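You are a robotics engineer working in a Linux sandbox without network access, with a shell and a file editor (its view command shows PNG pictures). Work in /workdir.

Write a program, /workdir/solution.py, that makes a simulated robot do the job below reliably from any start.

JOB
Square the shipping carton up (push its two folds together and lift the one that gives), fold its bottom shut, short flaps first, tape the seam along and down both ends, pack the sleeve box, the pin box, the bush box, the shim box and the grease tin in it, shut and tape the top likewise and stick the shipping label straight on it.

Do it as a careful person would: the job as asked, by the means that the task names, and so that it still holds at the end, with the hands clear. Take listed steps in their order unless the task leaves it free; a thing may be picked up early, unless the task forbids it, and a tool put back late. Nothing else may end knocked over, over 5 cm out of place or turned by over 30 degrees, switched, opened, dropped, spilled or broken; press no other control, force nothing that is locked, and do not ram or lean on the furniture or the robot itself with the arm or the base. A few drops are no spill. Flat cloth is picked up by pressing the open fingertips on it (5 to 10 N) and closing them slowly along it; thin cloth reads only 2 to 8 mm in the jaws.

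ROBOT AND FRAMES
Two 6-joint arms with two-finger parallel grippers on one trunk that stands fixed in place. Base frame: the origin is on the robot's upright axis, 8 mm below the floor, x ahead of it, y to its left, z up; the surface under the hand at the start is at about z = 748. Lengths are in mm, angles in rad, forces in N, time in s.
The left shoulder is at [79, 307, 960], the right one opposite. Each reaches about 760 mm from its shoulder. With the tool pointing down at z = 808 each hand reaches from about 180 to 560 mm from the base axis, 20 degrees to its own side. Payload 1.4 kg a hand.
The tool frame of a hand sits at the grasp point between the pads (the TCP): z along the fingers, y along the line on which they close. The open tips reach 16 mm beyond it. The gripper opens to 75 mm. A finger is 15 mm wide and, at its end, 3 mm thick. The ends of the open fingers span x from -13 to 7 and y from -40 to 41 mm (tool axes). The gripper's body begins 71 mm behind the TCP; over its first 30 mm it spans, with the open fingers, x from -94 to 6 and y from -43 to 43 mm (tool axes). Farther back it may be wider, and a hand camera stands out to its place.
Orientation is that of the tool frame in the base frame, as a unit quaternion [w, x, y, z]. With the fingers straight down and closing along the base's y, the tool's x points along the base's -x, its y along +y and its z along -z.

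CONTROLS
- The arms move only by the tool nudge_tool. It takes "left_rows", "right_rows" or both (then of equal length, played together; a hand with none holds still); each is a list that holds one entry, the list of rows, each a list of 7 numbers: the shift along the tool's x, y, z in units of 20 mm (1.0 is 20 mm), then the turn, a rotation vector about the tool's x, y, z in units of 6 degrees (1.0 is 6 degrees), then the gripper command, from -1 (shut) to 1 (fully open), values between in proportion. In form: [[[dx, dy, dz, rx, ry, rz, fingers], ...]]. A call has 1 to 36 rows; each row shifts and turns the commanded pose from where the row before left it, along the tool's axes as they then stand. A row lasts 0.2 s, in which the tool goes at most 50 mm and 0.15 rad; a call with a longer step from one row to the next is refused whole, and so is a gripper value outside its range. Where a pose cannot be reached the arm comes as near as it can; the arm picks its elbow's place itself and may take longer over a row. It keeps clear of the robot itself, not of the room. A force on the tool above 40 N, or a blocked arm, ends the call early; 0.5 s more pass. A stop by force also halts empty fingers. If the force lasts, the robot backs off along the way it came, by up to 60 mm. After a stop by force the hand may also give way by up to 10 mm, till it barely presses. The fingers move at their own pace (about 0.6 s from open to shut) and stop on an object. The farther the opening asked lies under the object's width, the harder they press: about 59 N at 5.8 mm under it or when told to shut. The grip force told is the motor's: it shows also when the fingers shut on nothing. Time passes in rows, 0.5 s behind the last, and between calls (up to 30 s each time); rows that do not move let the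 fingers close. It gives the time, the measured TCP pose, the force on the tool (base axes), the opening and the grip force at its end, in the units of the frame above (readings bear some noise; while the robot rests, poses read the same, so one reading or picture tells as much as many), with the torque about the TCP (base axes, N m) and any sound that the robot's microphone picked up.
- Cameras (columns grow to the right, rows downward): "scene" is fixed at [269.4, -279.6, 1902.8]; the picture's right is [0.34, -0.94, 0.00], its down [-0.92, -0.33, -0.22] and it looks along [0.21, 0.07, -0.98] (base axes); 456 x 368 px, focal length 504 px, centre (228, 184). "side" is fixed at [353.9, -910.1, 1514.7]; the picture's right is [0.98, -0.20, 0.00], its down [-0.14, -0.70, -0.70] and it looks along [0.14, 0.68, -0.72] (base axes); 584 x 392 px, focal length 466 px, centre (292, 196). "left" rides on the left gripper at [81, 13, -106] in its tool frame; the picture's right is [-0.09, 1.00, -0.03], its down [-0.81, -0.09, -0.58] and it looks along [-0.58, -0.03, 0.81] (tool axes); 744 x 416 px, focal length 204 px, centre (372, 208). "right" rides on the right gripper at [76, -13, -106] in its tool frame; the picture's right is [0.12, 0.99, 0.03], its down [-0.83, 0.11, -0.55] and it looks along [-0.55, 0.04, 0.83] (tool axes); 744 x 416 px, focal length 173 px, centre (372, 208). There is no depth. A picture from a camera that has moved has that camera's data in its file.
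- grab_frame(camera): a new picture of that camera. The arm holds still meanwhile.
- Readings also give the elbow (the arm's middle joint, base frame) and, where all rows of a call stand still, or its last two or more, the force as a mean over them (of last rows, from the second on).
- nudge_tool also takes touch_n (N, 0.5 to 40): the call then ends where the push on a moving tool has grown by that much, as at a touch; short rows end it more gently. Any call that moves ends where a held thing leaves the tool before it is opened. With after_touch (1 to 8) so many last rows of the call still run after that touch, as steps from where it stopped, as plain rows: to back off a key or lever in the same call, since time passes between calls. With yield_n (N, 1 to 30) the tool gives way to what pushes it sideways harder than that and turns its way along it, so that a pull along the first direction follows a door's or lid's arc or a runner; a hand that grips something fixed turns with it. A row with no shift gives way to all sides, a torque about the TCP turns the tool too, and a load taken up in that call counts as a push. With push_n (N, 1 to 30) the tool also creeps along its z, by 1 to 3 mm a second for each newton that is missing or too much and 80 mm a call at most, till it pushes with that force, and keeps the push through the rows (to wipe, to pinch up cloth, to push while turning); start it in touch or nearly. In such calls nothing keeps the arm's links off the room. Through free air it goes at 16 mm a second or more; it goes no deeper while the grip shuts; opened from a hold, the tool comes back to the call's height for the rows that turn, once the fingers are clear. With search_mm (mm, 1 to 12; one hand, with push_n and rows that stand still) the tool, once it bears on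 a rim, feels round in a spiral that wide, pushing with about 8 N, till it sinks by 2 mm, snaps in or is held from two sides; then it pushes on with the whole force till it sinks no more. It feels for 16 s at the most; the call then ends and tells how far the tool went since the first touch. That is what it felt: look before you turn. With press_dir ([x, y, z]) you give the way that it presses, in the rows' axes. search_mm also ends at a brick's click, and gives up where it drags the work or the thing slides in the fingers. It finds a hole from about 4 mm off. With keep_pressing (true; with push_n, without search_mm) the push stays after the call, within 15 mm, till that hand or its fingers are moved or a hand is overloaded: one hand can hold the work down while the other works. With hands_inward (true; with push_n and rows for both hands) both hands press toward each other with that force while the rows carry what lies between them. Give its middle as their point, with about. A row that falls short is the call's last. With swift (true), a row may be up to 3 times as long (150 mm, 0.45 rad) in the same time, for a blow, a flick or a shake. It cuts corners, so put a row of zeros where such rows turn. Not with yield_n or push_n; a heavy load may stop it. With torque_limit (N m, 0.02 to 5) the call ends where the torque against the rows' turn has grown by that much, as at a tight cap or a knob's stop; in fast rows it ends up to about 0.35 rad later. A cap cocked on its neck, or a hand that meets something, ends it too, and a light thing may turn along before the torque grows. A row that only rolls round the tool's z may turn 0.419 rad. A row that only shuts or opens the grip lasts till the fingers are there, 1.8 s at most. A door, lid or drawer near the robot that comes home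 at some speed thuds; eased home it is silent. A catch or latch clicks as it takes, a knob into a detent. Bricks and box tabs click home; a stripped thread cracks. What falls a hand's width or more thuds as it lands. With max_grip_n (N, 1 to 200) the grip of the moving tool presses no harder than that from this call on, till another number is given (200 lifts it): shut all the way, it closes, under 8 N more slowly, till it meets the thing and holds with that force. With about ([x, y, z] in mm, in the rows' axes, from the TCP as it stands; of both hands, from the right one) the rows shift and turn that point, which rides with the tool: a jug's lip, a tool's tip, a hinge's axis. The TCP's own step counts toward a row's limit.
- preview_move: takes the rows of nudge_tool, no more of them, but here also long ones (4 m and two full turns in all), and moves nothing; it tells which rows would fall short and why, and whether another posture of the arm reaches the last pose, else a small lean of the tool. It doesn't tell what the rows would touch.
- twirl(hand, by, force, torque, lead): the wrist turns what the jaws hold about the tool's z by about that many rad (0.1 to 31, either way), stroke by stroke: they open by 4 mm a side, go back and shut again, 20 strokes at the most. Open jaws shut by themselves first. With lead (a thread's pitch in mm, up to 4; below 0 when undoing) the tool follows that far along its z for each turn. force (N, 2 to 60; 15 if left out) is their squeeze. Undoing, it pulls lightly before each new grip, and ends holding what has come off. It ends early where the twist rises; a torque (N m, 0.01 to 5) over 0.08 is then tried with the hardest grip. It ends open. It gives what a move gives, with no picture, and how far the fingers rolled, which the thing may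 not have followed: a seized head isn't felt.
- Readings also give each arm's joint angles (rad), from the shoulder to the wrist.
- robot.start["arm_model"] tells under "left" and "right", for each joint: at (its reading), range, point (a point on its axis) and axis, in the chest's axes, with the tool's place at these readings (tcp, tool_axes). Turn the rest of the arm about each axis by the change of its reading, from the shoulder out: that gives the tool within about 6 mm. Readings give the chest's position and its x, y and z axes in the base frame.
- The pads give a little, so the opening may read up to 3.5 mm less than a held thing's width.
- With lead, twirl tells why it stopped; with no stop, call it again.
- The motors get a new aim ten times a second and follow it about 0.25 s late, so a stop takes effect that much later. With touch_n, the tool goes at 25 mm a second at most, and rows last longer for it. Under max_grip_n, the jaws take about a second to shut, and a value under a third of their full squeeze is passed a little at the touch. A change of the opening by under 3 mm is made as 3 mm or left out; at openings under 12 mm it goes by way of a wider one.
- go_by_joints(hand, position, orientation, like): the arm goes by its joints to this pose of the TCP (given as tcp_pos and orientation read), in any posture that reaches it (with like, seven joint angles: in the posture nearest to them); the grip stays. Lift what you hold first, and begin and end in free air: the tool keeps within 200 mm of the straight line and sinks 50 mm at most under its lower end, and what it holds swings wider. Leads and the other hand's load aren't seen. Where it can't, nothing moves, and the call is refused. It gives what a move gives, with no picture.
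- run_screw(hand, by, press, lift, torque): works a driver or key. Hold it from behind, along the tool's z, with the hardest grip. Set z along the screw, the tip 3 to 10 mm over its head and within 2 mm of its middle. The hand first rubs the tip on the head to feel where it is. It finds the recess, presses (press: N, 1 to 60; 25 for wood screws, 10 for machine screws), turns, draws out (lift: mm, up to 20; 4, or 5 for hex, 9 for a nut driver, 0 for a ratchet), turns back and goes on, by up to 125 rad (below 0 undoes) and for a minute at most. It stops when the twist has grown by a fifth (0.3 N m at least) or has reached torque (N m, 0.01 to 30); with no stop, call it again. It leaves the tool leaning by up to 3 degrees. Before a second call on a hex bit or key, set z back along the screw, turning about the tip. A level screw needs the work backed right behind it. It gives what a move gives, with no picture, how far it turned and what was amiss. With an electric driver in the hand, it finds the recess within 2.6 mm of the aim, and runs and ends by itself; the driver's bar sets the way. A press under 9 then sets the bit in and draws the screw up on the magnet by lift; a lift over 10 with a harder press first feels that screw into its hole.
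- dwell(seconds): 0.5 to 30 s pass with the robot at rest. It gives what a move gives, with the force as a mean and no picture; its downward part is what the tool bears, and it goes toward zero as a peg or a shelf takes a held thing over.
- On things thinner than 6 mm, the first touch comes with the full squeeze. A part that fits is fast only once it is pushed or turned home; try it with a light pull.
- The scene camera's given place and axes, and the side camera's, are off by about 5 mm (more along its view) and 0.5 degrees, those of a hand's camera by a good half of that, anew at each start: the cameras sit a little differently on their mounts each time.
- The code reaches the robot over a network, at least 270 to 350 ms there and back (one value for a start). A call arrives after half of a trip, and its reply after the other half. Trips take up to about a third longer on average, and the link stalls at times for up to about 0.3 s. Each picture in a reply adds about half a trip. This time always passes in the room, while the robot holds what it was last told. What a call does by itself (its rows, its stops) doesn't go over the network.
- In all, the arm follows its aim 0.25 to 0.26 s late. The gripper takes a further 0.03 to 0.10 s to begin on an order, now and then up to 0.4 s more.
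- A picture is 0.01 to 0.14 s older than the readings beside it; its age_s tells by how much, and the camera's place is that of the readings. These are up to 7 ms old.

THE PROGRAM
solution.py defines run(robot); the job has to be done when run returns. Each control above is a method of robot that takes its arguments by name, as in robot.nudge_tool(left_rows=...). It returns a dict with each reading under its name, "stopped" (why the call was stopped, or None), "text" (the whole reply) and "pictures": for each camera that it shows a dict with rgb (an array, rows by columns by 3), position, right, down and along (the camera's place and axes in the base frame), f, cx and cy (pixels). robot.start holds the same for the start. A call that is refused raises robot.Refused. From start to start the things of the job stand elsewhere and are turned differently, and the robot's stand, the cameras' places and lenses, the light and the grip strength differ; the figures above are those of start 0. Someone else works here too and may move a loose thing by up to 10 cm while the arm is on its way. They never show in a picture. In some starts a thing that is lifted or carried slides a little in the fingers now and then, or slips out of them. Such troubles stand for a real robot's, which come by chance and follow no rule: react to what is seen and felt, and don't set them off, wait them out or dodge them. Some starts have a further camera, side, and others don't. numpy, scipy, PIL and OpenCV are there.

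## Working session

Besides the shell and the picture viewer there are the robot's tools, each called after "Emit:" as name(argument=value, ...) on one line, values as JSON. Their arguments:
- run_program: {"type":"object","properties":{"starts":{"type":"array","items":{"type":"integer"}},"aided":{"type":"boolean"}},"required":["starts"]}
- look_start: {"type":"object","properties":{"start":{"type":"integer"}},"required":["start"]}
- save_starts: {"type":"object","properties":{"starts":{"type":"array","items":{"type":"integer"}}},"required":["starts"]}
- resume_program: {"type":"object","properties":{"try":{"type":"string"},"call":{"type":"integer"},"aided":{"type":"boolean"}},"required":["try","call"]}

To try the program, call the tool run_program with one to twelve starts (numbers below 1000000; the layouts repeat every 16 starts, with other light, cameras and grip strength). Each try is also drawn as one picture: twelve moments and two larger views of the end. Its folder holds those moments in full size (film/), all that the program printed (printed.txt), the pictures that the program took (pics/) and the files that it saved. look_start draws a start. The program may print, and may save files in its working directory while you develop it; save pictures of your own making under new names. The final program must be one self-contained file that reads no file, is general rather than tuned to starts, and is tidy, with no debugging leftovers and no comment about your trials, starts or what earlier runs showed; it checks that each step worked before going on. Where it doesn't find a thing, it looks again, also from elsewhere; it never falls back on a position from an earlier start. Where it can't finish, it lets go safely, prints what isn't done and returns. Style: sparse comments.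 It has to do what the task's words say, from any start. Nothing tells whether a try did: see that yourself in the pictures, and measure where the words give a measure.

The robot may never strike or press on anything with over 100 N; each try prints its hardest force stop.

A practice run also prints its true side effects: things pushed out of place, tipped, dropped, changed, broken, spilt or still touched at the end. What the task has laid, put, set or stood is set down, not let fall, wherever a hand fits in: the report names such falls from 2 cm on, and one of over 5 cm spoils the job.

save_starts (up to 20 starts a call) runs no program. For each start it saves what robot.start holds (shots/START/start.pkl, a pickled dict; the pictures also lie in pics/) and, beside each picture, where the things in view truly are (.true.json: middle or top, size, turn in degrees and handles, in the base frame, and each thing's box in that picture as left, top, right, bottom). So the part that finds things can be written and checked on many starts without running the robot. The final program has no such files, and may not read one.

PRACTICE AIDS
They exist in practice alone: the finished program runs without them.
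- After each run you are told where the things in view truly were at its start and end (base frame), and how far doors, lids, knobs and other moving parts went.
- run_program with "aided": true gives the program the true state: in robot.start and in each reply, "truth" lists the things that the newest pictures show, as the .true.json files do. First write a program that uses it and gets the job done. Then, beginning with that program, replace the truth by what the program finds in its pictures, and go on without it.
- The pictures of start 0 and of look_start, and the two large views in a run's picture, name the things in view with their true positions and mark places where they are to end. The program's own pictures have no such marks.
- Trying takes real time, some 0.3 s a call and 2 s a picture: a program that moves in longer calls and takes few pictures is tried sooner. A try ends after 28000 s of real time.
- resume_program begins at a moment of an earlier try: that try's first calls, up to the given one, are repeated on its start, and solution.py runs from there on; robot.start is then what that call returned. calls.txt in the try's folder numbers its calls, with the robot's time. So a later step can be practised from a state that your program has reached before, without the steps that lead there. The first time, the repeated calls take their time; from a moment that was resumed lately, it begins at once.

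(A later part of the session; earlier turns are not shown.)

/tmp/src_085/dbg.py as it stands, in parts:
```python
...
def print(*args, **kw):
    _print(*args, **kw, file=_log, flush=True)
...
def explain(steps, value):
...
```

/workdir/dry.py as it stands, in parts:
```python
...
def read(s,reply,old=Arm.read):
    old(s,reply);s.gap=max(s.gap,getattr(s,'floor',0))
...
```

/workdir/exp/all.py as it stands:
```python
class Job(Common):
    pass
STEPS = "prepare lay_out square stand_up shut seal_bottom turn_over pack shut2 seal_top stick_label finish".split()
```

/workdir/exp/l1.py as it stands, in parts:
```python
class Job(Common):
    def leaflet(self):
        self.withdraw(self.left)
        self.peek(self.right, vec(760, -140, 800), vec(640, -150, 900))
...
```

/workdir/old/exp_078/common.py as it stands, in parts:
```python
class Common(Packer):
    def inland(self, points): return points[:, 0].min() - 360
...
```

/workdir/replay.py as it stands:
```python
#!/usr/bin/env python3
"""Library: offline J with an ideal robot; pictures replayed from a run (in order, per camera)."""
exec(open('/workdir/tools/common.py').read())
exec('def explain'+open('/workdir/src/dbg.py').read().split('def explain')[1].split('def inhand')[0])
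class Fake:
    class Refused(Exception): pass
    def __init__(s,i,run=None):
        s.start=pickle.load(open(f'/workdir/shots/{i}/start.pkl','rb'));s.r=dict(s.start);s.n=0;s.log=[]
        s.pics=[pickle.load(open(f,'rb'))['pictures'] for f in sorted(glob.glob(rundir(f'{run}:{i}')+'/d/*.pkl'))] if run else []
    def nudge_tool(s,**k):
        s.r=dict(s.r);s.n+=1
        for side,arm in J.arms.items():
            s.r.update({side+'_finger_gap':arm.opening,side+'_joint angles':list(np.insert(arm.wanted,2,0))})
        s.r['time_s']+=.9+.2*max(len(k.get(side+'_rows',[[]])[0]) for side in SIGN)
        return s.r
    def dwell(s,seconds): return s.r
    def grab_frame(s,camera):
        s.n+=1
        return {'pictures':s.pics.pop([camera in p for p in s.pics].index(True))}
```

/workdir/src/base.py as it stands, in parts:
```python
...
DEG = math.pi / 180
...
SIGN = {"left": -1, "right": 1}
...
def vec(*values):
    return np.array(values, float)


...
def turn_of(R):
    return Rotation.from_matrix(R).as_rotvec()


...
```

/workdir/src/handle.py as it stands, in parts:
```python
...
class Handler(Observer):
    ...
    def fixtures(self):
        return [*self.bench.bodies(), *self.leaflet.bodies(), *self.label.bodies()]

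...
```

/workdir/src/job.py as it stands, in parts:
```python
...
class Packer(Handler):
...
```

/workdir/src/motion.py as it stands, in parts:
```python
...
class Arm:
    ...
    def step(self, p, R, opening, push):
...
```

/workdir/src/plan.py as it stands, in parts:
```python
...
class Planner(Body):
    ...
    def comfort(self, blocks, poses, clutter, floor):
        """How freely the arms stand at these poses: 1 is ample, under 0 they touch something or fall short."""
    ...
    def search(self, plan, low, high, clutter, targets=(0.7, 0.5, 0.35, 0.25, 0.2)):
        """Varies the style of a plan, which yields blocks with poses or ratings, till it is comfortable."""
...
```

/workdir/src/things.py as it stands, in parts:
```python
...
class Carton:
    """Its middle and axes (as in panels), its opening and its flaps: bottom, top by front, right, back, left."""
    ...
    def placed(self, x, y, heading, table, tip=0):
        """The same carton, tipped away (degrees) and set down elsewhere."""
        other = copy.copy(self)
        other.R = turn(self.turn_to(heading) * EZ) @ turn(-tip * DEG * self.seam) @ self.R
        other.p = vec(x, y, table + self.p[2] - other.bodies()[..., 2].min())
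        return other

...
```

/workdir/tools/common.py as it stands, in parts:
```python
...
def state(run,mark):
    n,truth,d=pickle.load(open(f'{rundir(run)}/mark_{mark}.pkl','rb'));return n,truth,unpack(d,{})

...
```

```bash
cd /workdir && sed -n '/^class Carton/,$p' src/things.py; cat dryall ds; cat exp/common.py
```

```text
class Carton:
    """Its middle and axes (as in panels), its opening and its flaps: bottom, top by front, right, back, left."""

    def __init__(self, p, R, opening=2):
        self.p, self.R, self.opening, self.flaps = p, R, opening * DEG, np.zeros((2, 4))

    def bodies(self, opening=None, flaps=None):
        own = panels(self.opening if opening is None else opening, self.flaps if flaps is None else flaps)
        return self.p + (own - own[::3].mean((0, 1))) @ self.R.T

    def solid(self):
        bodies = self.bodies()
        return np.insert(np.linspace(bodies[:, :4:2], bodies[:, 4::2], 7).reshape(-1, 3), 3, 4, axis=1)

    def origin(self):
        return self.bodies()[0].mean(0) - CARD / 2 * self.R[:, 2]

    @property
    def lying(self):
        return abs(self.R[2, 1]) < 0.5

    @property
    def upper(self):
        return int(self.R[2, 1] > 0)

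    @property
    def seam(self):
        """The long direction, to the right."""
        return self.R[:, 0] * np.sign(-self.R[1, 0])

    @property
    def ahead(self):
        return cross(EZ, self.seam)

    def placed(self, x, y, heading, table, tip=0):
        """The same carton, tipped away (degrees) and set down elsewhere."""
        other = copy.copy(self)
        other.R = turn(self.turn_to(heading) * EZ) @ turn(-tip * DEG * self.seam) @ self.R
        other.p = vec(x, y, table + self.p[2] - other.bodies()[..., 2].min())
        return other

    def opened(self, degrees):
        other = copy.copy(self)
        other.opening = degrees * DEG
        other.p = self.p + self.origin() - other.origin()
        return other

    def turn_to(self, heading):
        return wrap(heading * DEG - math.atan2(self.ahead[1], self.ahead[0]))

    def hinge(self, toward):
        """The number of the upper flap that faces this way, its crease's point nearest the middle, and its normal."""
        walls = self.bodies()[::3]
        k = int(np.argmax((walls[:, 1] - walls[:, 0]) @ toward))
        out = unit(walls[k, 1] - walls[k, 0])
        return k, self.p + (walls[k].mean(0) - self.p) @ out * out + HALF_HEIGHT[k] * EZ, out

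    def cover(self, views, places, yaw=0.0):
        """From 1 where the views show card wherever the carton would be, with its middle at these places, to -1."""
        points = 0.92 * (self.solid()[:, :3] - self.p) @ turn(yaw * EZ).T
        found = evidence(views, places[..., None, :] + points, *CARTON_RIM, 2)
        return found.sum(-1) / (np.abs(found).sum(-1) + 10)

    def seek(self, views, reach=160):
        grid, yaws = level_grid(self.p, reach, 10), np.arange(-36, 37, 6) * DEG
        scores = np.array([self.cover(views, grid, yaw) for yaw in yaws])
        best = np.unravel_index(scores.argmax(), scores.shape)
        self.p, self.R = grid[best[1:]], turn(yaws[best[0]] * EZ) @ self.R

    def track(self, views, opening=0.05, flaps=0.0):
        def shape(x):
            bodies = (self.bodies(x[3], x[4:].reshape(2, 4)) - self.p) @ turn(x[2] * EZ).T
            return bodies + (x[0], x[1], -bodies[..., 2].min())

        guess = np.r_[self.p[:2], 0, self.opening, self.flaps.ravel()]
        spread = np.r_[15, 15, 0.15, opening, np.ravel(flaps + 0 * self.flaps)] + 1e-3
        x, seen = fit(views, shape, guess, spread, CARTON_RIM, (20, 14, 9, 6, 4, 2.5, 2.5))
        self.p = shape(x)[::3].mean((0, 1)) + views[0].rig.table * EZ
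        self.R, self.opening, self.flaps = turn(x[2] * EZ) @ self.R, x[3], x[4:].reshape(2, 4)
        return seen


def cuboid(x, y, z):
    low, high = np.transpose([x, y, z])
    return low + CORNERS * (high - low)


def cylinder(x, y, radius, z):
    angles = np.arange(20) * math.pi / 10
    return np.array([(x + radius * math.cos(a), y + radius * math.sin(a), end) for a in angles for end in z])


class Thing:
    """A rigid thing on the table. Its shape is what the arms keep off, its looks are what the cameras find."""

    grip, cell, ground, scale, guesses, astray = 200, 5, TABLE | BROWN, 1.0, 1, False

    def bodies(self):
        return self.p + self.scale * np.array(self.shape) @ self.R.T

    def solid(self):
        return placed(self.balls, self.p, self.R)

    def moved(self, p, R):
        other = copy.copy(self)
        other.p, other.R = p, R
        return other

    def held(self, hold, opening, up=0):
        return self.p + self.R @ hold[0] + up * EZ, self.R @ hold[1], opening

    def field(self, views, points):
        return evidence(views, points, self.colour, self.ground, 2)

    def seat(self, view, p, R, hold):
        """How the thing sits between the fingers of the tool at this pose."""
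        def slid(x):
            axes = hold[1] @ turn(x[2] * EY)
            return hold[0] + axes @ (x[0], 0, x[1]), axes

        def shape(x):
            point, axes = slid(x)
            return [p - view.rig.table * EZ + (self.scale * body - point) @ axes @ R.T for body in self.looks]

        x, seen = fit([view], shape, (0, 0, 0), (6, 6, self.play), (self.colour, self.ground | ROOM | PALE), (25, 18, 12, 7, 4, 3))
        note("  seat", x / (1, 1, DEG), round(seen, 2))
        return slid(x) if seen > 0.25 and (np.abs(x) > (3, 4, 2.5 * DEG)).any() else hold

    def top(self):
        low, high = self.looks[0].min(0), self.looks[0].max(0)
        return self.p + self.scale / 2 * (low + high + level_grid(EZ, 0.7, 0.14) * (high - low)) @ self.R.T

    def seek(self, views, centre, reach, allowed, yaws):
        """Takes the likeliest place within reach of a point, and tells how well it matches."""
        table = views[0].rig.table
        grid = level_grid(vec(*centre[:2], table + self.level), reach, self.cell)
        score, x, y, yaw = match(self.field(views, grid), grid, [self.scale * body for body in self.looks],
                                 yaws * DEG, allowed(grid))
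        self.p, self.R = vec(x, y, table), turn(yaw * EZ)
        return score

    def track(self, views, growth=0.0):
        """Refines the place by the outline, and tells which share of that is seen."""
        def shape(x):
            return [vec(x[0], x[1], 0) + x[3] * body @ (turn(x[2] * EZ) @ self.R).T for body in self.looks]

        x, seen = fit(views, shape, (*self.p[:2], 0, self.scale), (8, 8, 0.13, growth + 1e-4),
                      (self.colour, self.ground), (14, 10, 7, 5, 3.5, 2.5))
        self.p, self.R, self.scale = vec(x[0], x[1], views[0].rig.table), turn(x[2] * EZ) @ self.R, np.clip(x[3], 0.91, 1.09)
        return seen - 2 * abs(x[3] - self.scale)


class Bench(Thing):
    """The table, with the wall to its left."""

    name, colour, ground, level, cell, yaws = "table", TABLE, ROOM | DARK | PALE, 0, 15, range(-20, 21, 2)
    looks = [cuboid((-350, 350), (-700, 700), (-25, 0))]
    shape = looks + [cuboid((-1000, 350), (900, 1000), (0, 900))]

    def inland(self, points):
        return ((350, 700) - np.abs((points - self.p) @ self.R)[..., :2]).min(-1)


class Leaflet(Thing):
    name, colour, ground, level, cell, yaws = "leaflet", PALE, ROOM, 8, 10, range(-130, -49, 4)
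    looks = [block(vec(-213, 0, 0), 426 * EX, vec(0, 152, 264), vec(0, 2.6, -1.5))]
    shape = looks + [cuboid((-213, 213), (25, 400), (0, 40))]


class Label(Thing):
    """The label on its feeder; it stands out toward -y."""

    name, colour, ground, level, cell, yaws = "label", PALE, ROOM | BROWN | DARK, 75, 4, range(-150, -29, 6)
    looks = [cuboid((-38, 38), (-57, 57), (75, 75.5))]
    shape = [cuboid((-60, 60), (-33, 85), (0, 75)), cuboid((-38, 38), (-57, -30), (73, 77))]

    def field(self, views, points):
        return (super().field(views, points) + evidence(views, points - 65 * EZ, DARK, TABLE | BROWN | PALE, 0.5)) / 2


ROLLER, HANDLE = vec(141.5, -50.5, 29), vec(-50, -17.5, 24)


class Gun(Thing):
    name, colour, level, yaws, guesses, weight = "tape gun", RED | ORANGE | YELLOW, 29, range(-180, 180, 6), 6, 4.1
    width, wide, play, holds = 22, 60, 6 * DEG, ((20, -180, -32), (42, 180, 32))
    looks = [cuboid((-153, -27), (-28, -7), (10, 48)), cylinder(35, 7, 55, (4, 54)),
             block(vec(76, 43, 5), vec(66, -76, 0), vec(0.4, 0.3, 0), 48 * EZ)]
    shape = ([cuboid((-153, -18), (-29, -6), (0, 48)), cuboid((80, 154), (-62, -17), (0, 55))]
             + [vec(35, 7, 0) + cuboid((-55, 55), (-23, 23), (0, 57)) @ turn(a * DEG * EZ).T for a in (0, 45, 90, 135)])
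    balls = np.vstack([np.linspace((-140, -17, 29, 22), (-30, -17, 29, 22), 5),
                       [(*point, 18) for point in cylinder(35, 7, 38, (19, 40)).reshape(10, 4, 3)[:, :2].reshape(-1, 3)],
                       [(x, y, z, 10) for x, y in ((141.5, -50.5), (122, -34), (100, -25)) for z in (12, 29, 46)]])

    def track(self, views, *doubts):
        seen = super().track(views, *doubts)
        handle = self.p + np.linspace((-145, -17.5, 29), (-60, -17.5, 29), 12) @ self.R.T
        return seen * (1 + evidence(views, handle, RED | ORANGE, YELLOW | self.ground).mean()) / 2

    @staticmethod
    def hold(tilt, heading, lean=0):
        return HANDLE, hand(EX, 20, lean, 180) if heading > 0 else hand(EX, tilt, lean)


class Item(Thing):
    grip, level, cell, play, holds = 15, 15, 3, DEG, ((-20, -180, -14), (48, 180, 14))

    def __init__(self, name, size, hue, weight):
        self.name, self.usual_size, self.hue, self.weight, self.round = name, vec(*size), hue, weight, size[0] == size[1]
        self.colour, (self.yaws, self.guesses) = hue | PALE, ([0], 1) if self.round else (range(0, 180, 9), 4)
        self.shape = [(CORNERS - (0.5, 0.5, 0)) * size]
        self.looks = [cylinder(0, 0, size[0] / 2, (0, size[2]))] if self.round else self.shape

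    @property
    def size(self):
        return self.scale * self.usual_size

    @property
    def width(self):
        return self.size[1]

    @property
    def wide(self):
        return min(75, self.width + 22)

    @property
    def balls(self):
        radius = self.size[2] / 2
        grid = [np.linspace(-1, 1, 2 + int(length / 30)) * (length / 2 - 0.7 * radius) for length in self.size[:2]]
        return np.array([(x, y, radius, radius) for x in grid[0] for y in grid[1]])

    def field(self, views, points):
        body = evidence(views, points, self.colour, YELLOW | ORANGE | RED | BLUE | self.ground, 1.5)
        weight = np.maximum(body + 0.3, 0.01)
        tinted = cv2.blur(weight * evidence(views, points, self.hue, PALE), (15, 15)) / cv2.blur(weight, (15, 15))
        usual = 0.85 if self.round or self.hue == PALE else -0.15
        return np.minimum(body, 2.2 - 3 * np.abs(tinted - usual))

    def hold(self, tilt, heading, lean=0, offset=0):
        ahead = level(heading if self.round else 180 * (heading > 0))
        R = hand(ahead, tilt, lean)
        return (self.size[2] - 6 - abs(lean) / 5) * EZ + offset * (self.size[0] - self.size[1]) / 3.3 * ahead - R @ vec(-1, 0, 8), R


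def goods():
    return [Item("shim box", (60, 44, 26), BLUE, 0.7), Item("grease tin", (50, 50, 30), RED | ORANGE, 0.7),
            Item("sleeve box", (86, 52, 28), YELLOW, 2.0), Item("pin box", (86, 44, 28), ORANGE | RED, 2.0),
            Item("bush box", (66, 52, 32), PALE, 2.0)]
#!/bin/bash
export OMP_NUM_THREADS=1
printf '%s\n' ${@:-$(seq 0 15)} | xargs -P2 -n1 /workdir/dry.py 2>&1 | sort -n
#!/bin/bash
awk '{printf "%s:%s%s%s%s ", $1, $(NF-1), (/FAIL/?"\n"$0"\n":""), (/AGAIN/?"AGAIN":""), (/REACH/?"REACH":"")}' /tmp/dryall.txt; echo
class Common(Packer):
    def peek(self, arm, target, distance=200, tag=""):
        qs = self.outlooks(arm, target, distance, self.obstacles())
        self.travel(arm, *self.rig.tool(arm.side, qs[cdist([arm.wanted], qs).argmin()])); snap(arm.side, tag=tag)
    def prepare(self): self.survey()
    def finish(self):
        c = self.carton
        for arm in self.arms.values():
            s = SIGN[arm.side]; target = c.p + s * 114 * c.seam
            qs = self.outlooks(arm, target, 230, self.obstacles(), 1.2, 40)
            if qs:
                cam = [self.rig.tool(arm.side, q) for q in qs]
                k = np.argmax([unit(p + R @ self.rig.mount[arm.side][0] - target) @ c.seam * s for p, R in cam])
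                self.travel(arm, *cam[k]); snap(arm.side, tag="end"); arm.idle = True
        self.let_go()
```

```bash
cd /workdir && for d in runs/09[1-9]*; do f=$d/log.txt; [ -f $f ] && echo "$(basename $d) $(grep -E '^(fold the flaps|hold the short|tape the seam|stick the label)' $f | sed -E 's/^(....).*\] (-?[0-9.]+) .*/\1:\2/; s/ .*//' | cut -c1-10 | tr '\n' ' ') $(grep -m1 '^site' $f)"; done 2>/dev/null | cut -c1-200
```

```text
091_start36 fold:0.51 fold:0.76 tape:0.9 fold:0.91 fold:0.9 hold:0.38 tape:0.93 stic:1.0  
091_start38 fold:0.49 fold:0.75 tape:0.91 fold:0.9 fold:0.9 hold:0.37 tape:1.0 stic:1.0  
091_start39 fold:0.47 fold:0.73 tape:0.92 tape:0.92 fold:0.82 fold:0.89 hold:0.33 tape:0.95 stic:1.0  site [40.7  7.1  0. ] 0.72
092_start41 fold:0.48  site [-81.4 118.3   0. ] 0.44
092_start42 fold:0.5 fold:0.73 tape:1.0 fold:0.91 fold:0.92 hold:0.34 tape:0.95 stic:0.98  site [-6.3 44.9  0. ] 0.71
092_start43 fold:0.55 fold:0.76 fold:0.75 tape:0.9 fold:0.93 fold:0.9 fold:0.87 hold:0.38 tape:0.91 stic:0.89  site [17.  96.3  0. ] 0.52
092_start44 fold:0.5 fold:0.76 tape:1.0 fold:0.91 fold:0.91 hold:0.37 tape:0.9 stic:0.88  
093_start41  
093_start43  
094_start41  
095_start41 fold:0.55 fold:0.76 tape:0.9 fold:0.9 fold:0.77 hold:0.38 tape:0.97 stic:0.77  
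096_start45  site [155.3  77.9   0. ] 0.09
096_start46  
096_start47 fold:0.47 fold:0.75  
096_start48 fold:0.45 fold:0.74 tape:0.9 fold:0.84 fold:0.92 hold:0.37 tape:0.93 stic:0.63  
097_start46 fold:0.5 fold:0.76 tape:1.0 fold:0.9 fold:0.9 hold:0.38 tape:0.95 stic:0.97  
098_start51 fold:0.5 fold:0.76 tape:0.9 fold:0.92 fold:0.8 hold:0.36 tape:0.6 stic:0.11 stic:0.08  
098_start56 fold:0.5 fold:0.76 tape:0.99 fold:0.9 fold:0.88 hold:0.38 tape:0.9 stic:0.9  
098_start61 fold:0.58 fold:0.76 tape:0.93 fold:0.9 fold:0.8 hold:0.36 tape:0.91 stic:0.93  site [128.7  22.9 -22.2] 0.48
098_start63 fold:0.49 fold:0.74 tape:0.96 fold:0.85 fold:0.9 hold:0.34 tape:0.92 stic:0.93  site [-10.4  -6.5   1.5] 0.77
099_start65 fold:0.52 fold:0.76 tape:1.0 fold:0.92 fold:0.93 hold:0.36 tape:0.91 stic:1.0  site [67.   2.5 -6.1] 0.66
099_start69 fold:-0.07  site [-17.8 -44.5   1.1] 0.58
099_start73 fold:0.51 fold:0.77 tape:0.9 tape:0.9 fold:0.91 fold:0.8 hold:0.38 tape:1.0 stic:0.72  site [-37.8  50.6 -12.6] 0.64
099_start75 fold:0.49 fold:0.76 tape:0.9 fold:0.93 fold:0.91 hold:0.37 tape:0.89 stic:0.86  site [ -9.5 134.3 -11.4] 0.52
099_start78 fold:0.48 fold:0.77 tape:1.0 fold:0.9 fold:0.9 hold:0.35 tape:0.9 stic:1.0  site [ 16.  -96.5  21.9] 0.54
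```

```bash
cd /workdir && sed -n 1,200p dry.py | head -120; sed -n 1,60p tools/common.py
```

```text
#!/usr/bin/env python3
"""dry.py L[/M]... : ideal rehearsal of the whole job on layout L (things) with table pose of layout M; -v verbose"""
exec(open('/workdir/tools/db.py').read())
import traceback
V='-v' in sys.argv
fit=lambda views,shape,guess,*a,**k:(np.array(guess,float),.8)
ang=inhand=lambda *a:''
snap=lambda *a,**k:0;evidence=lambda *a:np.ones(1)
Thing.seek=Carton.seek=lambda *a:.6
class FakeView:
    def __init__(s,rig,name): s.rig,s.name=rig,name
class P(Packer):
    def prepare(s): pass
    def finish(s): s.let_go()
    def pin_down(s,*a): return super().pin_down(*a[:2],False)
    heard=property(lambda s:11*['rip']+['snap'],lambda s,v:0)
    def view(s,c): return FakeView(s.rig,c)
    def take(s,arm,thing,hold):
        arm.floor=thing.width;super().take(arm,thing,hold)
    def put(s,arm,*a):
        super().put(arm,*a);arm.floor=0
exec(open('/workdir/tools/stubs.py').read())
def read(s,reply,old=Arm.read):
    old(s,reply);s.gap=max(s.gap,getattr(s,'floor',0))
Arm.read=read
def check(arm,*a,step=Arm.step):
    o=step(arm,*a);m=margin(arm.wanted)
    if m<0 and step_name not in flagged: flagged.add(step_name);out.append(f'REACH:{step_name}:{arm.side[0]}:'+traceback.extract_stack()[-5].name+np.array2string(arm.wanted,precision=2))
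    return o
Arm.step=check
def note(*a):
    if len(a)==4 and isinstance(a[2],float) and isinstance(a[3],str) and ' ' in a[0]:
        if V: print(*a,flush=True)
        w=a[0].split()
        if w[0]=='move' and w[2]!='carton': out.append(w[2][:2].upper()+('' if a[2]>.5 else '%d'%(10*a[2])))
        elif w[0]!='take' or a[2]<.5: out.append(w[0][:3]+('' if a[2]>.7 else '%d'%(10*a[2])))
    elif a and isinstance(a[0],str) and a[0] in('site','cannot'): out.append(f'{a[0]}{a[1]}{a[2]}')
    elif a and isinstance(a[0],str) and a[0]=='travel again': out.append('AGAIN')
if os.environ.get('X'): exec(open(os.environ['X']).read())
import cProfile,pstats;PR=cProfile.Profile()
if '-p' in sys.argv: PR.enable()
for L in [a for a in sys.argv[1:] if a[0]!='-']:
    J=scene(int(L.split(':')[1])%16 if ':' in L else int(L.split('/')[0]),P);out=[];flagged=set();t0=time.time()
    if '/' in L:
        p,R,_=DB[int(L.split('/')[1])]['things']['table'];p=vec(*p[:2],J.bench.p[2]);D=R@J.bench.R.T;o=J.bench.p
        for t in J.standing: t.p,t.R=p+D@(t.p-o),D@t.R
    names=open('/workdir/exp/all.py').read().split('"')[-2].split();opt=dict(a[2:].split('=',1) for a in sys.argv if a[:2]=='--');key='/tmp/dry/'+L.replace('/','_')+'_'
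    os.makedirs('/tmp/dry',exist_ok=True);J.robot.start={};J.robot.r.pop('pictures');J.last=J.robot.r
    if ':' in L:
        r,st,mk=L.split(':');bot=J.robot;vars(J).update(vars(state(f'{r}:{st}',mk)[2]));J.robot=bot;J.last=bot.r
        for a in J.arms.values(): a.floor=a.load.width if a.load else 0
        names=names[names.index(opt.pop('from')):] if 'from' in opt else names[names.index(mk)+1:]
        if 'do' in opt: exec(opt['do'])
    if 'from' in opt: J=pickle.load(open(key+opt['from'],'rb'));names=names[names.index(opt['from']):]
    if 'to' in opt: names=names[:names.index(opt['to'])+1]
    try:
        for step_name in names:
            pickle.dump(J,open(key+step_name,'wb'));getattr(J,step_name.rstrip('2'))()
    except Failure as e: out.append(f'FAIL {step_name}: {e}')
    except Exception as e: out.append(f'CRASH {step_name}: {e!r} line {traceback.extract_tb(e.__traceback__)[-1][1:3]}')
    tile([plot(J,L,.4)],1,key+'end.png',gamma=1)
    print(L,*out,f"{J.robot.n}c {J.robot.r['time_s']:.0f}s cpu{time.time()-t0:.0f}",flush=True)
if '-p' in sys.argv: pstats.Stats(PR).sort_stats('cumtime').print_stats('<string>',24)
exec(open('/workdir/src/base.py').read());exec(open('/workdir/src/motion.py').read());exec(open('/workdir/src/vision.py').read());exec(open('/workdir/src/plan.py').read())
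import glob,pickle,sys,json,time,os
np.set_printoptions(precision=1,suppress=True,linewidth=200)
exec('T=3.7\n'+'def frame_of'+open('/workdir/tools/fit0.py').read().split('def frame_of')[1].split('if __name__')[0])
note=print
class Bot: pass
def start(i):
    b=Bot();b.last=pickle.load(open(f'/workdir/shots/{i}/start.pkl','rb'));b.joints=lambda s:np.delete(vec(*b.last[s+'_joint angles']),2)
    b.truth=list({t['name']:t for f in glob.glob(f'/workdir/shots/{i}/pics/*.true.json') for t in json.load(open(f))['things']}.values())
    return b
def overlay(views,bodies,out='/workdir/v/m.png',cols=2,sc=1):
    ims=[]
    for v in views:
        o=cv2.resize(np.clip(v.rgb[:,:,::-1],0,255).astype(np.uint8),None,fx=sc,fy=sc)
        m=outline(v,bodies)
        for x in v.project(between(np.vstack(bodies),m)): cv2.circle(o,tuple(np.round((x+.5)*sc-.5).astype(int)),1,(255,0,0),-1)
        ims.append(o)
    h=max(i.shape[0] for i in ims);w=max(i.shape[1] for i in ims)
    ims=[np.pad(i,((0,h-i.shape[0]),(0,w-i.shape[1]),(0,0))) for i in ims]
    while len(ims)%cols: ims.append(np.zeros_like(ims[0]))
    cv2.imwrite(out,np.vstack([np.hstack(ims[i:i+cols]) for i in range(0,len(ims),cols)]))
import re
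for _f in ('things','sight','handle','job'):
    if os.path.exists(f'/workdir/src/{_f}.py'): exec(open(f'/workdir/src/{_f}.py').read())
def rundir(run):
    run=str(run)
    return sorted(glob.glob('/workdir/runs/*'),key=lambda s:int(os.path.basename(s).split('_')[0]))[-1] if run=='last' else glob.glob('/workdir/runs/%03d_*%s'%(int(run.split(':')[0]),'start'+run.split(':')[1] if ':' in run else ''))[0]
def load(run,pat='.'):
    out=[];gaps=[]
    if os.path.exists(rundir(run)+'/trace.pkl'):
        h=open(rundir(run)+'/trace.pkl','rb')
        while True:
            try: gaps.append(pickle.load(h)[:2])
            except EOFError: break
    for f in sorted(glob.glob(rundir(run)+'/d/*.pkl')):
        if not re.search(pat,os.path.basename(f)): continue
        r=pickle.load(open(f,'rb'));rig=object.__new__(Rig);vars(rig).update(r['rig']);rig.tints=dict(getattr(rig,'tints',dict.fromkeys(Rig.PART,(0.01-0.06j,0.2-0.34j,-0.24-0.23j))))
        cam=next(iter(r['pictures']));v=View(rig,cam,r['pictures'][cam],([0]+[a[cam][3] for n,a in gaps if n<=int(os.path.basename(f)[:4]) and cam in a])[-1]);v.truth={t['name']:t for t in r['truth']};v.rig=rig;v.file=os.path.basename(f)[:-4];out.append(v)
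    return out
def tile(ims,cols,out='/workdir/v/m.png',gamma=0.7):
    ims=[(255*(np.clip(i[:,:,::-1],0,255)/255)**gamma).astype(np.uint8) for i in ims]
    h=max(i.shape[0] for i in ims);w=max(i.shape[1] for i in ims)
    ims=[np.pad(i,((0,h-i.shape[0]),(0,w-i.shape[1]),(0,0))) for i in ims]
    while len(ims)%cols: ims.append(np.zeros_like(ims[0]))
    cv2.imwrite(out,np.vstack([np.hstack(ims[i:i+cols]) for i in range(0,len(ims),cols)]))
def ortho(v,o,R,x0,x1,y0,y1,sc,grid=20):
    X,Y=np.meshgrid(np.arange(x0,x1,1/sc),np.arange(y1,y0,-1/sc))
    im=v.sample(v.project(o+X[...,None]*R[:,0]+Y[...,None]*R[:,1])).astype(np.uint8)
    for x in range(-400,400,grid):
        for y in range(-400,400,grid): cv2.circle(im,(int((x-x0)*sc),int((y1-y)*sc)),2 if x%100==0 and y%100==0 else 1,(255,255,255) if x%100==0 or y==0 else (0,0,255),-1)
    return im
def unpack(o, memo):
    if isinstance(o, dict) and "__cls__" in o:
        if id(o) not in memo:
            memo[id(o)] = x = object.__new__(globals().get(o["__cls__"],Bot))
            vars(x).update({k: unpack(v, memo) for k, v in o.items() if k != "__cls__"})
        return memo[id(o)]
    if isinstance(o, dict): return {k: unpack(v, memo) for k, v in o.items()}
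    if isinstance(o, (list, tuple)): return type(o)(unpack(v, memo) for v in o)
    return o
```

```bash
cd /workdir && cat > /tmp/m69.py <<'E'
exec(open('/workdir/tools/common.py').read())
J=state('99:69','stand_up')[2]
J.__class__=Packer
print(J.spot,J.tape_spot,J.label.p,J.bench.inland(vec(400,-170,0)))
base=copy.deepcopy(J.carton)
def val(step,c):
    g=copy.copy(J);g.carton=c;g.rehearsing=True
    try: step(g)
    except Rehearsal as r: plan,*ra=r.args
    return J.search(plan,*ra,J.fixtures(),(0.5,))[0]
for x in (402,420,440):
  row=[]
  for y in (-185,-205,-229):
    c=copy.deepcopy(base).placed(x,y,7,J.rig.table);c2=copy.deepcopy(c);c2.flaps[0]=vec(52,90,52,90)*DEG;c3=copy.deepcopy(c);c3.flaps[0]=vec(0,90,0,90)*DEG
    row.append('%.2f/%.2f/%.2f'%(val(Packer.fold_short_flaps,c),val(Packer.fold_long_flaps,c3),val(Packer.turn_for_tape,c2)))
  print(x,row,flush=True)
E
OMP_NUM_THREADS=1 timeout 500 python3 /tmp/m69.py
```

```text
[ 402.2 -229.5    7.1] [ 452. -215.   40.] [430.6 127.8 747.1] 154.63301100974624
402 ['0.47/0.11/0.43', '0.30/0.04/0.43', '-0.01/-0.11/-0.94']
420 ['0.41/0.08/0.43', '0.02/-0.00/0.43', '-0.17/-0.14/-0.94']
440 ['0.20/0.01/0.43', '-0.03/-0.05/0.43', '-0.42/-0.16/0.41']
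```

```bash
cd /workdir && sed -n '/^def explain/,/^def [a-z]*(/p' src/dbg.py | head -40; cat > /tmp/m69.py <<'E'
exec(open('/workdir/tools/db.py').read())
J=state('99:69','stand_up')[2]
J.__class__=Packer
base=copy.deepcopy(J.carton)
print('upper',base.upper,base.flaps/DEG)
def val(step,c):
    g=copy.copy(J);g.carton=c;g.rehearsing=True
    try: step(g)
    except Rehearsal as r: plan,*ra=r.args
    f=J.search(plan,*ra,J.fixtures(),(0.7,0.5,0.35))
    try: J.adopt
    except: pass
    return f,plan
for x,y in ((420,-185),(402,-205)):
    c=copy.deepcopy(base).placed(x,y,7,J.rig.table);c2=copy.deepcopy(c);c2.flaps[0]=vec(52,90,52,90)*DEG;c3=copy.deepcopy(c);c3.flaps[0]=vec(0,90,0,90)*DEG
    for s,cc in ((Packer.fold_short_flaps,c),(Packer.fold_long_flaps,c3),(Packer.turn_for_tape,c2)):
        f,plan=val(s,cc)
        print(x,y,s.__name__,round(f[0],2),vec(*f[1:]),[round(J.comfort(*st,np.array(J.fixtures()),-9),2) if isinstance(st,tuple) else round(st,2) for st in plan(*f[1:])],flush=True)
print({s:(J.rig.state[J.rig.PART[s]]).round(3) for s in SIGN} if hasattr(J.rig,'PART') else '')
E
OMP_NUM_THREADS=1 timeout 500 python3 /tmp/m69.py; grep -h -E '^(fold the|move the carton|site)' runs/089_start37/log.txt | cut -c1-150
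```

```text
def explain(steps, value):
    if value >= 0.6: return ""
    J.clutter = J.fixtures()
    out = []
    for k, step in enumerate(steps):
        if not isinstance(step, tuple): out.append((step, f"{k} value")); continue
        room, poses = Room(step[0], J.clutter), step[1]
        whole = []; cmd = []
        for side, arm in J.arms.items():
            if side in poses:
                p, R, opening = poses[side][:3]
                q = J.rig.posture(side, p, R, exact=False)
                own = np.vstack([hand_balls(opening), arm.carried]); ft = np.linalg.norm(np.cross(own[:, :3] - arm.edge[0], arm.edge[1]), axis=1)
                h, links = placed(own, p, R), arm_balls(side, q)
                d = np.where(ft > 14, room.distances(h) / np.clip(0.12 * ft, 1, 15), 9)
                t = f"{k}{side[0]} "
                if len(poses[side]) > 3 and J.right.load: q2 = q + arm.strain(q, R, poses[side][3]); cmd.append(np.vstack([placed(own, *forward(side, q2)), arm_balls(side, q2) + LINK_ROOM]))
                if len(poses[side]) > 3: out.append((margin(q + arm.strain(q, R, poses[side][3])) / .15, t + "strain"))
                out += [(margin(q) / .3, t + "J%d" % (1 + np.minimum(q - LIMITS[:, 0] - (0, 0, .455, 0, 0, 0), LIMITS[:, 1] - q).argmin())), (d.min(), t + f"ball{own[d.argmin(), :3].round().astype(int).tolist()}@{h[d.argmin(), :3].round().astype(int).tolist()}"), (room.distance(J.rig.forearm(side, q)) / 20, t + "link"), (self_distance(h, links) / 20, t + "stand")]
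                whole.append(np.vstack([h, links + LINK_ROOM]))
        if len(whole) > 1: out.append((ball_distance(*whole) / 20, f"{k} arms"))
        if len(cmd) > 1: out.append(((ball_distance(*cmd) - 8) / 20, f"{k} cmd"))
    return " | ".join(f"{v:.2f} {t}" for v, t in sorted(out)[:3])
def inhand(arm):
upper 0 [[-0.1 -0.4  0.   1.5]
 [ 0.7 -0.2 -0.7 -0.1]]
420 -185 fold_short_flaps 0.41 [ 0.  15.9 24.3 81.8 13.7 23.3 83.9] [np.float64(1.0), np.float64(0.41), np.float64(0.72), np.float64(0.48), np.float64(1.12), np.float64(0.77)]
420 -185 fold_long_flaps 0.74 [ 20.4  41.7  48.   56.   10.   45.4 -18.5] [np.float64(0.74), np.float64(0.93), np.float64(0.9), np.float64(0.84), np.float64(0.84), np.float64(0.91), np.float64(1.07), np.float64(1.23)]
420 -185 turn_for_tape 0.43 [75.   0.  27.  51.6 31.  12.4  0.6] [np.float64(0.96), np.float64(1.17), np.float64(0.43), np.float64(0.43), np.float64(1.12)]
402 -205 fold_short_flaps 0.31 [ 0.  17.  25.  81.3 15.8 23.3 74.2] [np.float64(1.0), np.float64(0.31), np.float64(0.75), np.float64(0.47), np.float64(1.15), np.float64(0.77)]
402 -205 fold_long_flaps 0.72 [ 21.2  41.5  48.   53.2  10.   42.  -30. ] [np.float64(0.74), np.float64(0.88), np.float64(0.81), np.float64(0.81), np.float64(0.72), np.float64(0.87), np.float64(1.03), np.float64(1.23)]
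402 -205 turn_for_tape 0.43 [75.   0.  27.  61.1 40.8 17.6  0.2] [np.float64(1.08), np.float64(1.09), np.float64(0.73), np.float64(0.43), np.float64(0.87)]
{'left': array([-0. ,  0. , -0. ,  0. , -0. ,  0. ,  3.3,  1.3, -2.9,  0. , -0. , -0. ,  1.1,  1.7, -4.4, -0. , -0. ]), 'right': array([ 0. , -0. ,  0. , -0. ,  0. , -0. , -0.5, -2.4, -1.1,  0. ,  0. ,  0. , -0.4, -1.7, -2.2, -0. , -0. ])}
site [-17.2 -37.3   1.9] 0.58
site [96.4  0.7  0. ] 0.61
fold the flaps [ 0.  19.  26.3 81.  19.7 18.7 60. ] 0.11 0.11 1l ball[-4, 12, -44]@[376, -126, 926] | 0.19 1r ball[-4, 34, -81]@[351, -322, 953] | 0.2
fold the flaps [ 15.9  21.9  61.2 119.   10.   39.5 -30. ] 0.46 0.46 4r J4 | 0.58 2 value | 0.65 3 arms
move the carton [77.9  0.   5.  40.  27.9  0.   0.4] 0.91 
site [  6.4 -49.7  -0.9] 0.7
move the carton [75.8  0.  26.1 52.1 30.   9.3  0.3] 0.98 
move the carton [85.8 27.2  0.  41.1 40.3  5.7  0.7] 0.88 
fold the flaps [ 0.   8.4 32.  91.6 16.2 24.6 60. ] 0.81 
fold the flaps [  0.   37.7  59.5  52.    8.4  39.7 -30. ] 0.65 
move the carton [75.   0.  27.  47.3 31.7 16.8  0.3] 0.63 
```

```bash
cd /workdir && cat > /tmp/m69.py <<'E'
exec(open('/workdir/tools/db.py').read())
J=state('99:69','prepare')[2]
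J.__class__=Packer
def pl(step,c):
    g=copy.copy(J);g.carton=c;g.rehearsing=True
    try: step(g)
    except Rehearsal as r: return r.args
J.tape_spot=vec(452,-215,40)
ghost = Carton(J.carton.p, J.carton.R, 90);ghost.flaps[0]=90*DEG
for x,y in ((420,-175),(420,-185),(410,-195),(430,-185)):
  c=ghost.placed(x,y,6,J.rig.table,270)
  plan,*ra=pl(Packer.turn_for_tape,c)
  for n in (1,2,3,5):
    f=J.search(plan,*ra,J.fixtures(),(0.7,)*n)
    print(x,y,n,round(f[0],2),vec(*f[1:]),np.array([J.comfort(*st,np.array(J.fixtures()),-9) for st in plan(*f[1:])]),flush=True)
E
OMP_NUM_THREADS=1 timeout 500 python3 /tmp/m69.py
```

```text
420 -175 1 -1.6 [80.   0.  27.  20.6 28.6 16.1  0.3] [-0.3 -0.3 -1.5 -1.6 -0.3]
420 -175 2 -1.6 [80.   0.  27.  20.6 28.6 16.1  0.3] [-0.3 -0.3 -1.5 -1.6 -0.3]
420 -175 3 -1.6 [80.   0.  27.  55.5 32.2  8.6  0.6] [-0.3 -0.3 -1.5 -1.6 -0.3]
420 -175 5 -1.6 [80.   0.  27.  70.  34.4  0.   0.4] [-0.3 -0.3 -1.5 -1.6 -0.3]
420 -185 1 -1.47 [80.   0.  27.  34.4 31.5 17.7  0.6] [-0.3 -0.3 -1.3 -1.5 -0.3]
420 -185 2 -1.47 [80.   0.  27.  59.8 47.3 24.7  0.3] [-0.3 -0.3 -1.3 -1.5 -0.3]
420 -185 3 -1.47 [80.   0.  27.  59.8 47.3 24.7  0.3] [-0.3 -0.3 -1.3 -1.5 -0.3]
420 -185 5 -1.47 [80.   0.  27.  62.9 42.2 12.1  0.1] [-0.3 -0.3 -1.3 -1.5 -0.3]
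410 -195 1 -0.71 [77.3  0.  21.4 35.8 47.1 43.3  0. ] [-0.2 -0.2 -0.6 -0.7 -0.2]
410 -195 2 -0.71 [77.3  0.  21.4 35.8 47.1 43.3  0. ] [-0.2 -0.2 -0.6 -0.7 -0.2]
410 -195 3 -0.71 [77.3  0.  21.4 35.8 47.1 43.3  0. ] [-0.2 -0.2 -0.6 -0.7 -0.2]
410 -195 5 -0.71 [77.3  0.  21.4 35.8 47.1 43.3  0. ] [-0.2 -0.2 -0.6 -0.7 -0.2]
430 -185 1 -1.4 [78.8  0.   9.1 33.5 44.1 53.2  0.2] [-1.3 -1.3 -1.4 -1.4 -1.3]
430 -185 2 -1.4 [78.8  0.   9.1 33.5 44.1 53.2  0.2] [-1.3 -1.3 -1.4 -1.4 -1.3]
430 -185 3 -1.4 [78.8  0.   9.1 33.5 44.1 53.2  0.2] [-1.3 -1.3 -1.4 -1.4 -1.3]
430 -185 5 -1.4 [78.8  0.   9.1 33.5 44.1 53.2  0.2] [-1.3 -1.3 -1.4 -1.4 -1.3]
```

```bash
cd /workdir && cat > /tmp/m69.py <<'E'
exec(open('/workdir/tools/db.py').read())
exec('def explain'+open('/workdir/src/dbg.py').read().split('def explain')[1].split('def inhand')[0])
for mk in ('prepare','stand_up'):
  J=state('99:69',mk)[2]
  J.__class__=Packer
  print(mk,J.label.p,turn_of(J.label.R)/DEG,J.leaflet.p,turn_of(J.leaflet.R)/DEG,J.bench.p)
  def pl(step,c):
    g=copy.copy(J);g.carton=c;g.rehearsing=True
    try: step(g)
    except Rehearsal as r: return r.args
  J.tape_spot=vec(452,-215,40)
  if mk=='prepare':
    ghost = Carton(J.carton.p, J.carton.R, 90);ghost.flaps[0]=90*DEG;c=ghost.placed(420,-185,6,J.rig.table,270)
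  else: c=J.carton.placed(420,-185,6,J.rig.table)
  print(c.p,c.R,c.upper)
  plan,*ra=pl(Packer.turn_for_tape,c)
  f=J.search(plan,*ra,J.fixtures(),(0.7,)*2)
  print(round(f[0],2),vec(*f[1:]),explain(plan(*f[1:]),f[0]),ra)
E
OMP_NUM_THREADS=1 timeout 500 python3 /tmp/m69.py; ./lg 099 69 | head -22
```

```text
prepare [430.6 127.8 747.1] [  0.   0. -79.] [688.6 -52.8 747.1] [  0.    0.  -84.8] [ 590.5 -117.9  747.1]
[ 420.  -185.   797.1] [[ 0.1 -0.  -1. ]
 [-1.  -0.  -0.1]
 [-0.   1.  -0. ]] 1
-1.47 [80.   0.  27.  59.8 47.3 24.7  0.3] -1.47 3l ball[88, 14, -120]@[404, 104, 763] | -1.33 2l ball[88, 14, -120]@[406, 79, 763] | -0.33 4r strain [(75, 0, 5, 0, 25, 0, 0), (80, 0, 27, 70, 70, 110, 1)]
stand_up [430.6 127.8 747.1] [  0.   0. -79.] [688.6 -52.8 747.1] [  0.    0.  -84.8] [ 590.5 -117.9  747.1]
[ 420.  -185.   871.6] [[ 0.1  0.   1. ]
 [-1.  -0.   0.1]
 [-0.  -1.   0. ]] 0
0.43 [75.   0.  27.  65.2 39.7  0.   0.3] 0.43 3l ball[88, 14, -120]@[403, 109, 851] | 0.43 2l ball[88, 14, -120]@[406, 84, 851] | 0.78 0r ball[-44, 34, -81]@[484, -368, 981] [(75, 0, 5, 0, 25, 0, 0), (80, 0, 27, 70, 70, 110, 1)]
#### 099_start69
  table [ 594.3 -114.3    7. ] 0.51 0.72 1.000
  leaflet [688.4 -51.4 -84.6] 0.60 0.91 1.000
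flat [348.  -80.2 -85.3] 0.94 747.1
stayed 0.92 [0.7 0.4 0.3]
  table [ 590.5 -117.9    6.8] 0.50 0.73 1.000
  leaflet [688.6 -52.8 -84.8] 0.62 0.94 1.000
  label [430.6 127.8 -79. ] 0.50 0.90 1.000
  guesses [[0.37, 0.0], [0.44, 0.0], [0.52, 0.43], [0.37, 0.0], [0.45, 0.13], [0.41, 0.14]]
  tape gun [ 536.6 -472.4  -30.3] 0.52 0.43 1.000
  shim box [ 407.6  296.3 -170.5] 0.56 0.82 1.017
  grease tin [263.6 259.4  -0.1] 0.61 0.80 1.023
  sleeve box [290.5 111.5 176.4] 0.46 0.69 1.005
  pin box [310.4 194.9  23.5] 0.58 0.64 1.013
  bush box [373.5 387.4  45. ] 0.59 0.77 1.024
== prepare call 51 t 106 
site [-17.8 -44.5   1.1] 0.58
== lay_out call 51 t 106 
site [100.7   4.3   1.6] 0.6
slide the carton [15. 10.  0.] 1.0 
dragged [-2.5 -2.4 -2. ] w=2.0 in [399, -79, 828, -84] tilt 0
dragged [-1.9 -1.8 -1.5] w=2.0 in [399, -79, 828, -84] tilt 0
```

```bash
cd /workdir && for d in runs/098* runs/099*; do echo "$(basename $d): $(grep -E '^  (105|112|119|126|off) ' $d/log.txt | sed -E 's/^  ([0-9a-z]+) \[ *([-0-9.]+) +([-0-9.]+) +([-0-9.]+) *\].*/\2,\3/' | tr '\n' ' ')"; done; grep -n -B8 -A8 SHORT runs/099_start73/log.txt | cut -c1-130 | head -30
```

```text
098_start51: 105.9,10.3 126.2,-6. 131.7,-7.7 135.9,-5. 139.1,-16.1 106.,8.5 122.4,-9.4 129.8,-12.5 136.6,-5.9 136.4,-14. 
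098_start56: 102.,8.7 124.8,-7.9 132.,-12.5 137.2,-6.3 136.9,-14.4 103.3,9.3 124.8,-4.3 132.1,-8.3 137.7,-4.7 138.4,-14.1 
098_start61: 101.9,8.9 124.2,-10. 132.1,-11.9 139.7,-6.1 136.2,-13.2 103.2,11.1 124.,-5.7 130.3,-6.8 137.1,-2.4 139.1,-15.1 
098_start63: 102.2,8.9 111.7,8.4 129.3,-3.3 136.9,-2.7 134.5,-15. 102.2,10.8 126.4,-3.7 134.,-7.3 139.7,-3.4 133.,-12.4 
099_start65:   105 [110.2 108.7] [2.5 3.7] lbf=110.3 rbf=105.9 fbf=-0.0 kbf=1.1 in [428, -173, 901, -82] tilt 90 102.5,7.1 121.2,-6.4 128.7,-11. 135.1,-4.3 137.6,-15.2 103.,9.9 123.5,0.7 131.,-6.5 137.6,-1.3 139.5,-15.9 
099_start69: 
099_start73: 103.2,9.4 124.,-8.5 130.6,-10. 134.3,-16.3 135.6,-12.2 103.5,9.6 123.9,-7.1 130.3,-10.4 135.6,-5.7 137.1,-15.3 104.6,8.9 123.6,-8.1 133.4,-9. 138.1,-4.6 136.8,-15.3 
099_start75: 103.7,7.9 123.3,-10.2 131.6,-11.6 135.5,-7.5 137.,-17.1 102.9,10.1 124.9,-7.3 132.6,-9.1 138.9,-3.7 138.3,-16.8 
099_start78: 103.1,9.8 121.,3.6 130.8,-5.7 136.9,0.9 133.9,-12.3 103.5,8.8 126.1,-2. 132.3,-4.3 138.2,-0.1 134.5,-12.5 
110-  (-80, 12) [-75.6   8.1  -1.5]  in [461, -205, 906, -49] tilt 90 []
111-  (-45, 12) [-51.    7.8  -0.8]  in [461, -205, 906, -49] tilt 90 ['heard: rip']
112-  (0, 12) [-4.   7.8 -1.7]  in [461, -205, 906, -49] tilt 90 ['heard: rip']
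113-  (50, 12) [50.6  7.4 -2.1]  in [461, -205, 906, -49] tilt 90 ['heard: rip, rip, rip']
114-  (88, 12) [87.7  8.5 -1.1]  in [461, -205, 906, -49] tilt 90 ['heard: rip, rip']
115-  105 [103.2   9.4  -1.8]  in [460, -205, 906, -49] tilt 90 ['heard: rip']
116-  112 [124.   -8.5   0.3]  in [460, -205, 906, -49] tilt 90 []
117-  119 [130.6 -10.    0.8]  in [460, -205, 906, -49] tilt 90 []
118:SHORT 305  row 2 (row 2: the arm would meet the other arm; short by 4.0 mm and 0.0 rad)
119-  126 [134.3 -16.3  -1.2]  in [460, -205, 906, -49] tilt 90 []
120-  off [135.6 -12.2   0.4]  in [460, -205, 906, -49] tilt 90 []
121-  (126, -12) [ 96.1   2.7 -18.1]  in [476, -216, 906, -41] tilt 90 []
122-MISSED the roller has left the carton
123-move the tape gun [31.  0.  0.  0.  0.  0.] 0.92 
124-  seat [-0.8 -9.3  6.9] 0.64
125-  put [ 2.  -1.2  5.1]
126-watch [ 465.7 -217.8  868.9] [14.7 -4.6] 7.8 89.2 [49. 87. 52. 88.] [0.59, 0.57] w=89.0 in [475, -204, 906, -40] tilt 90
```

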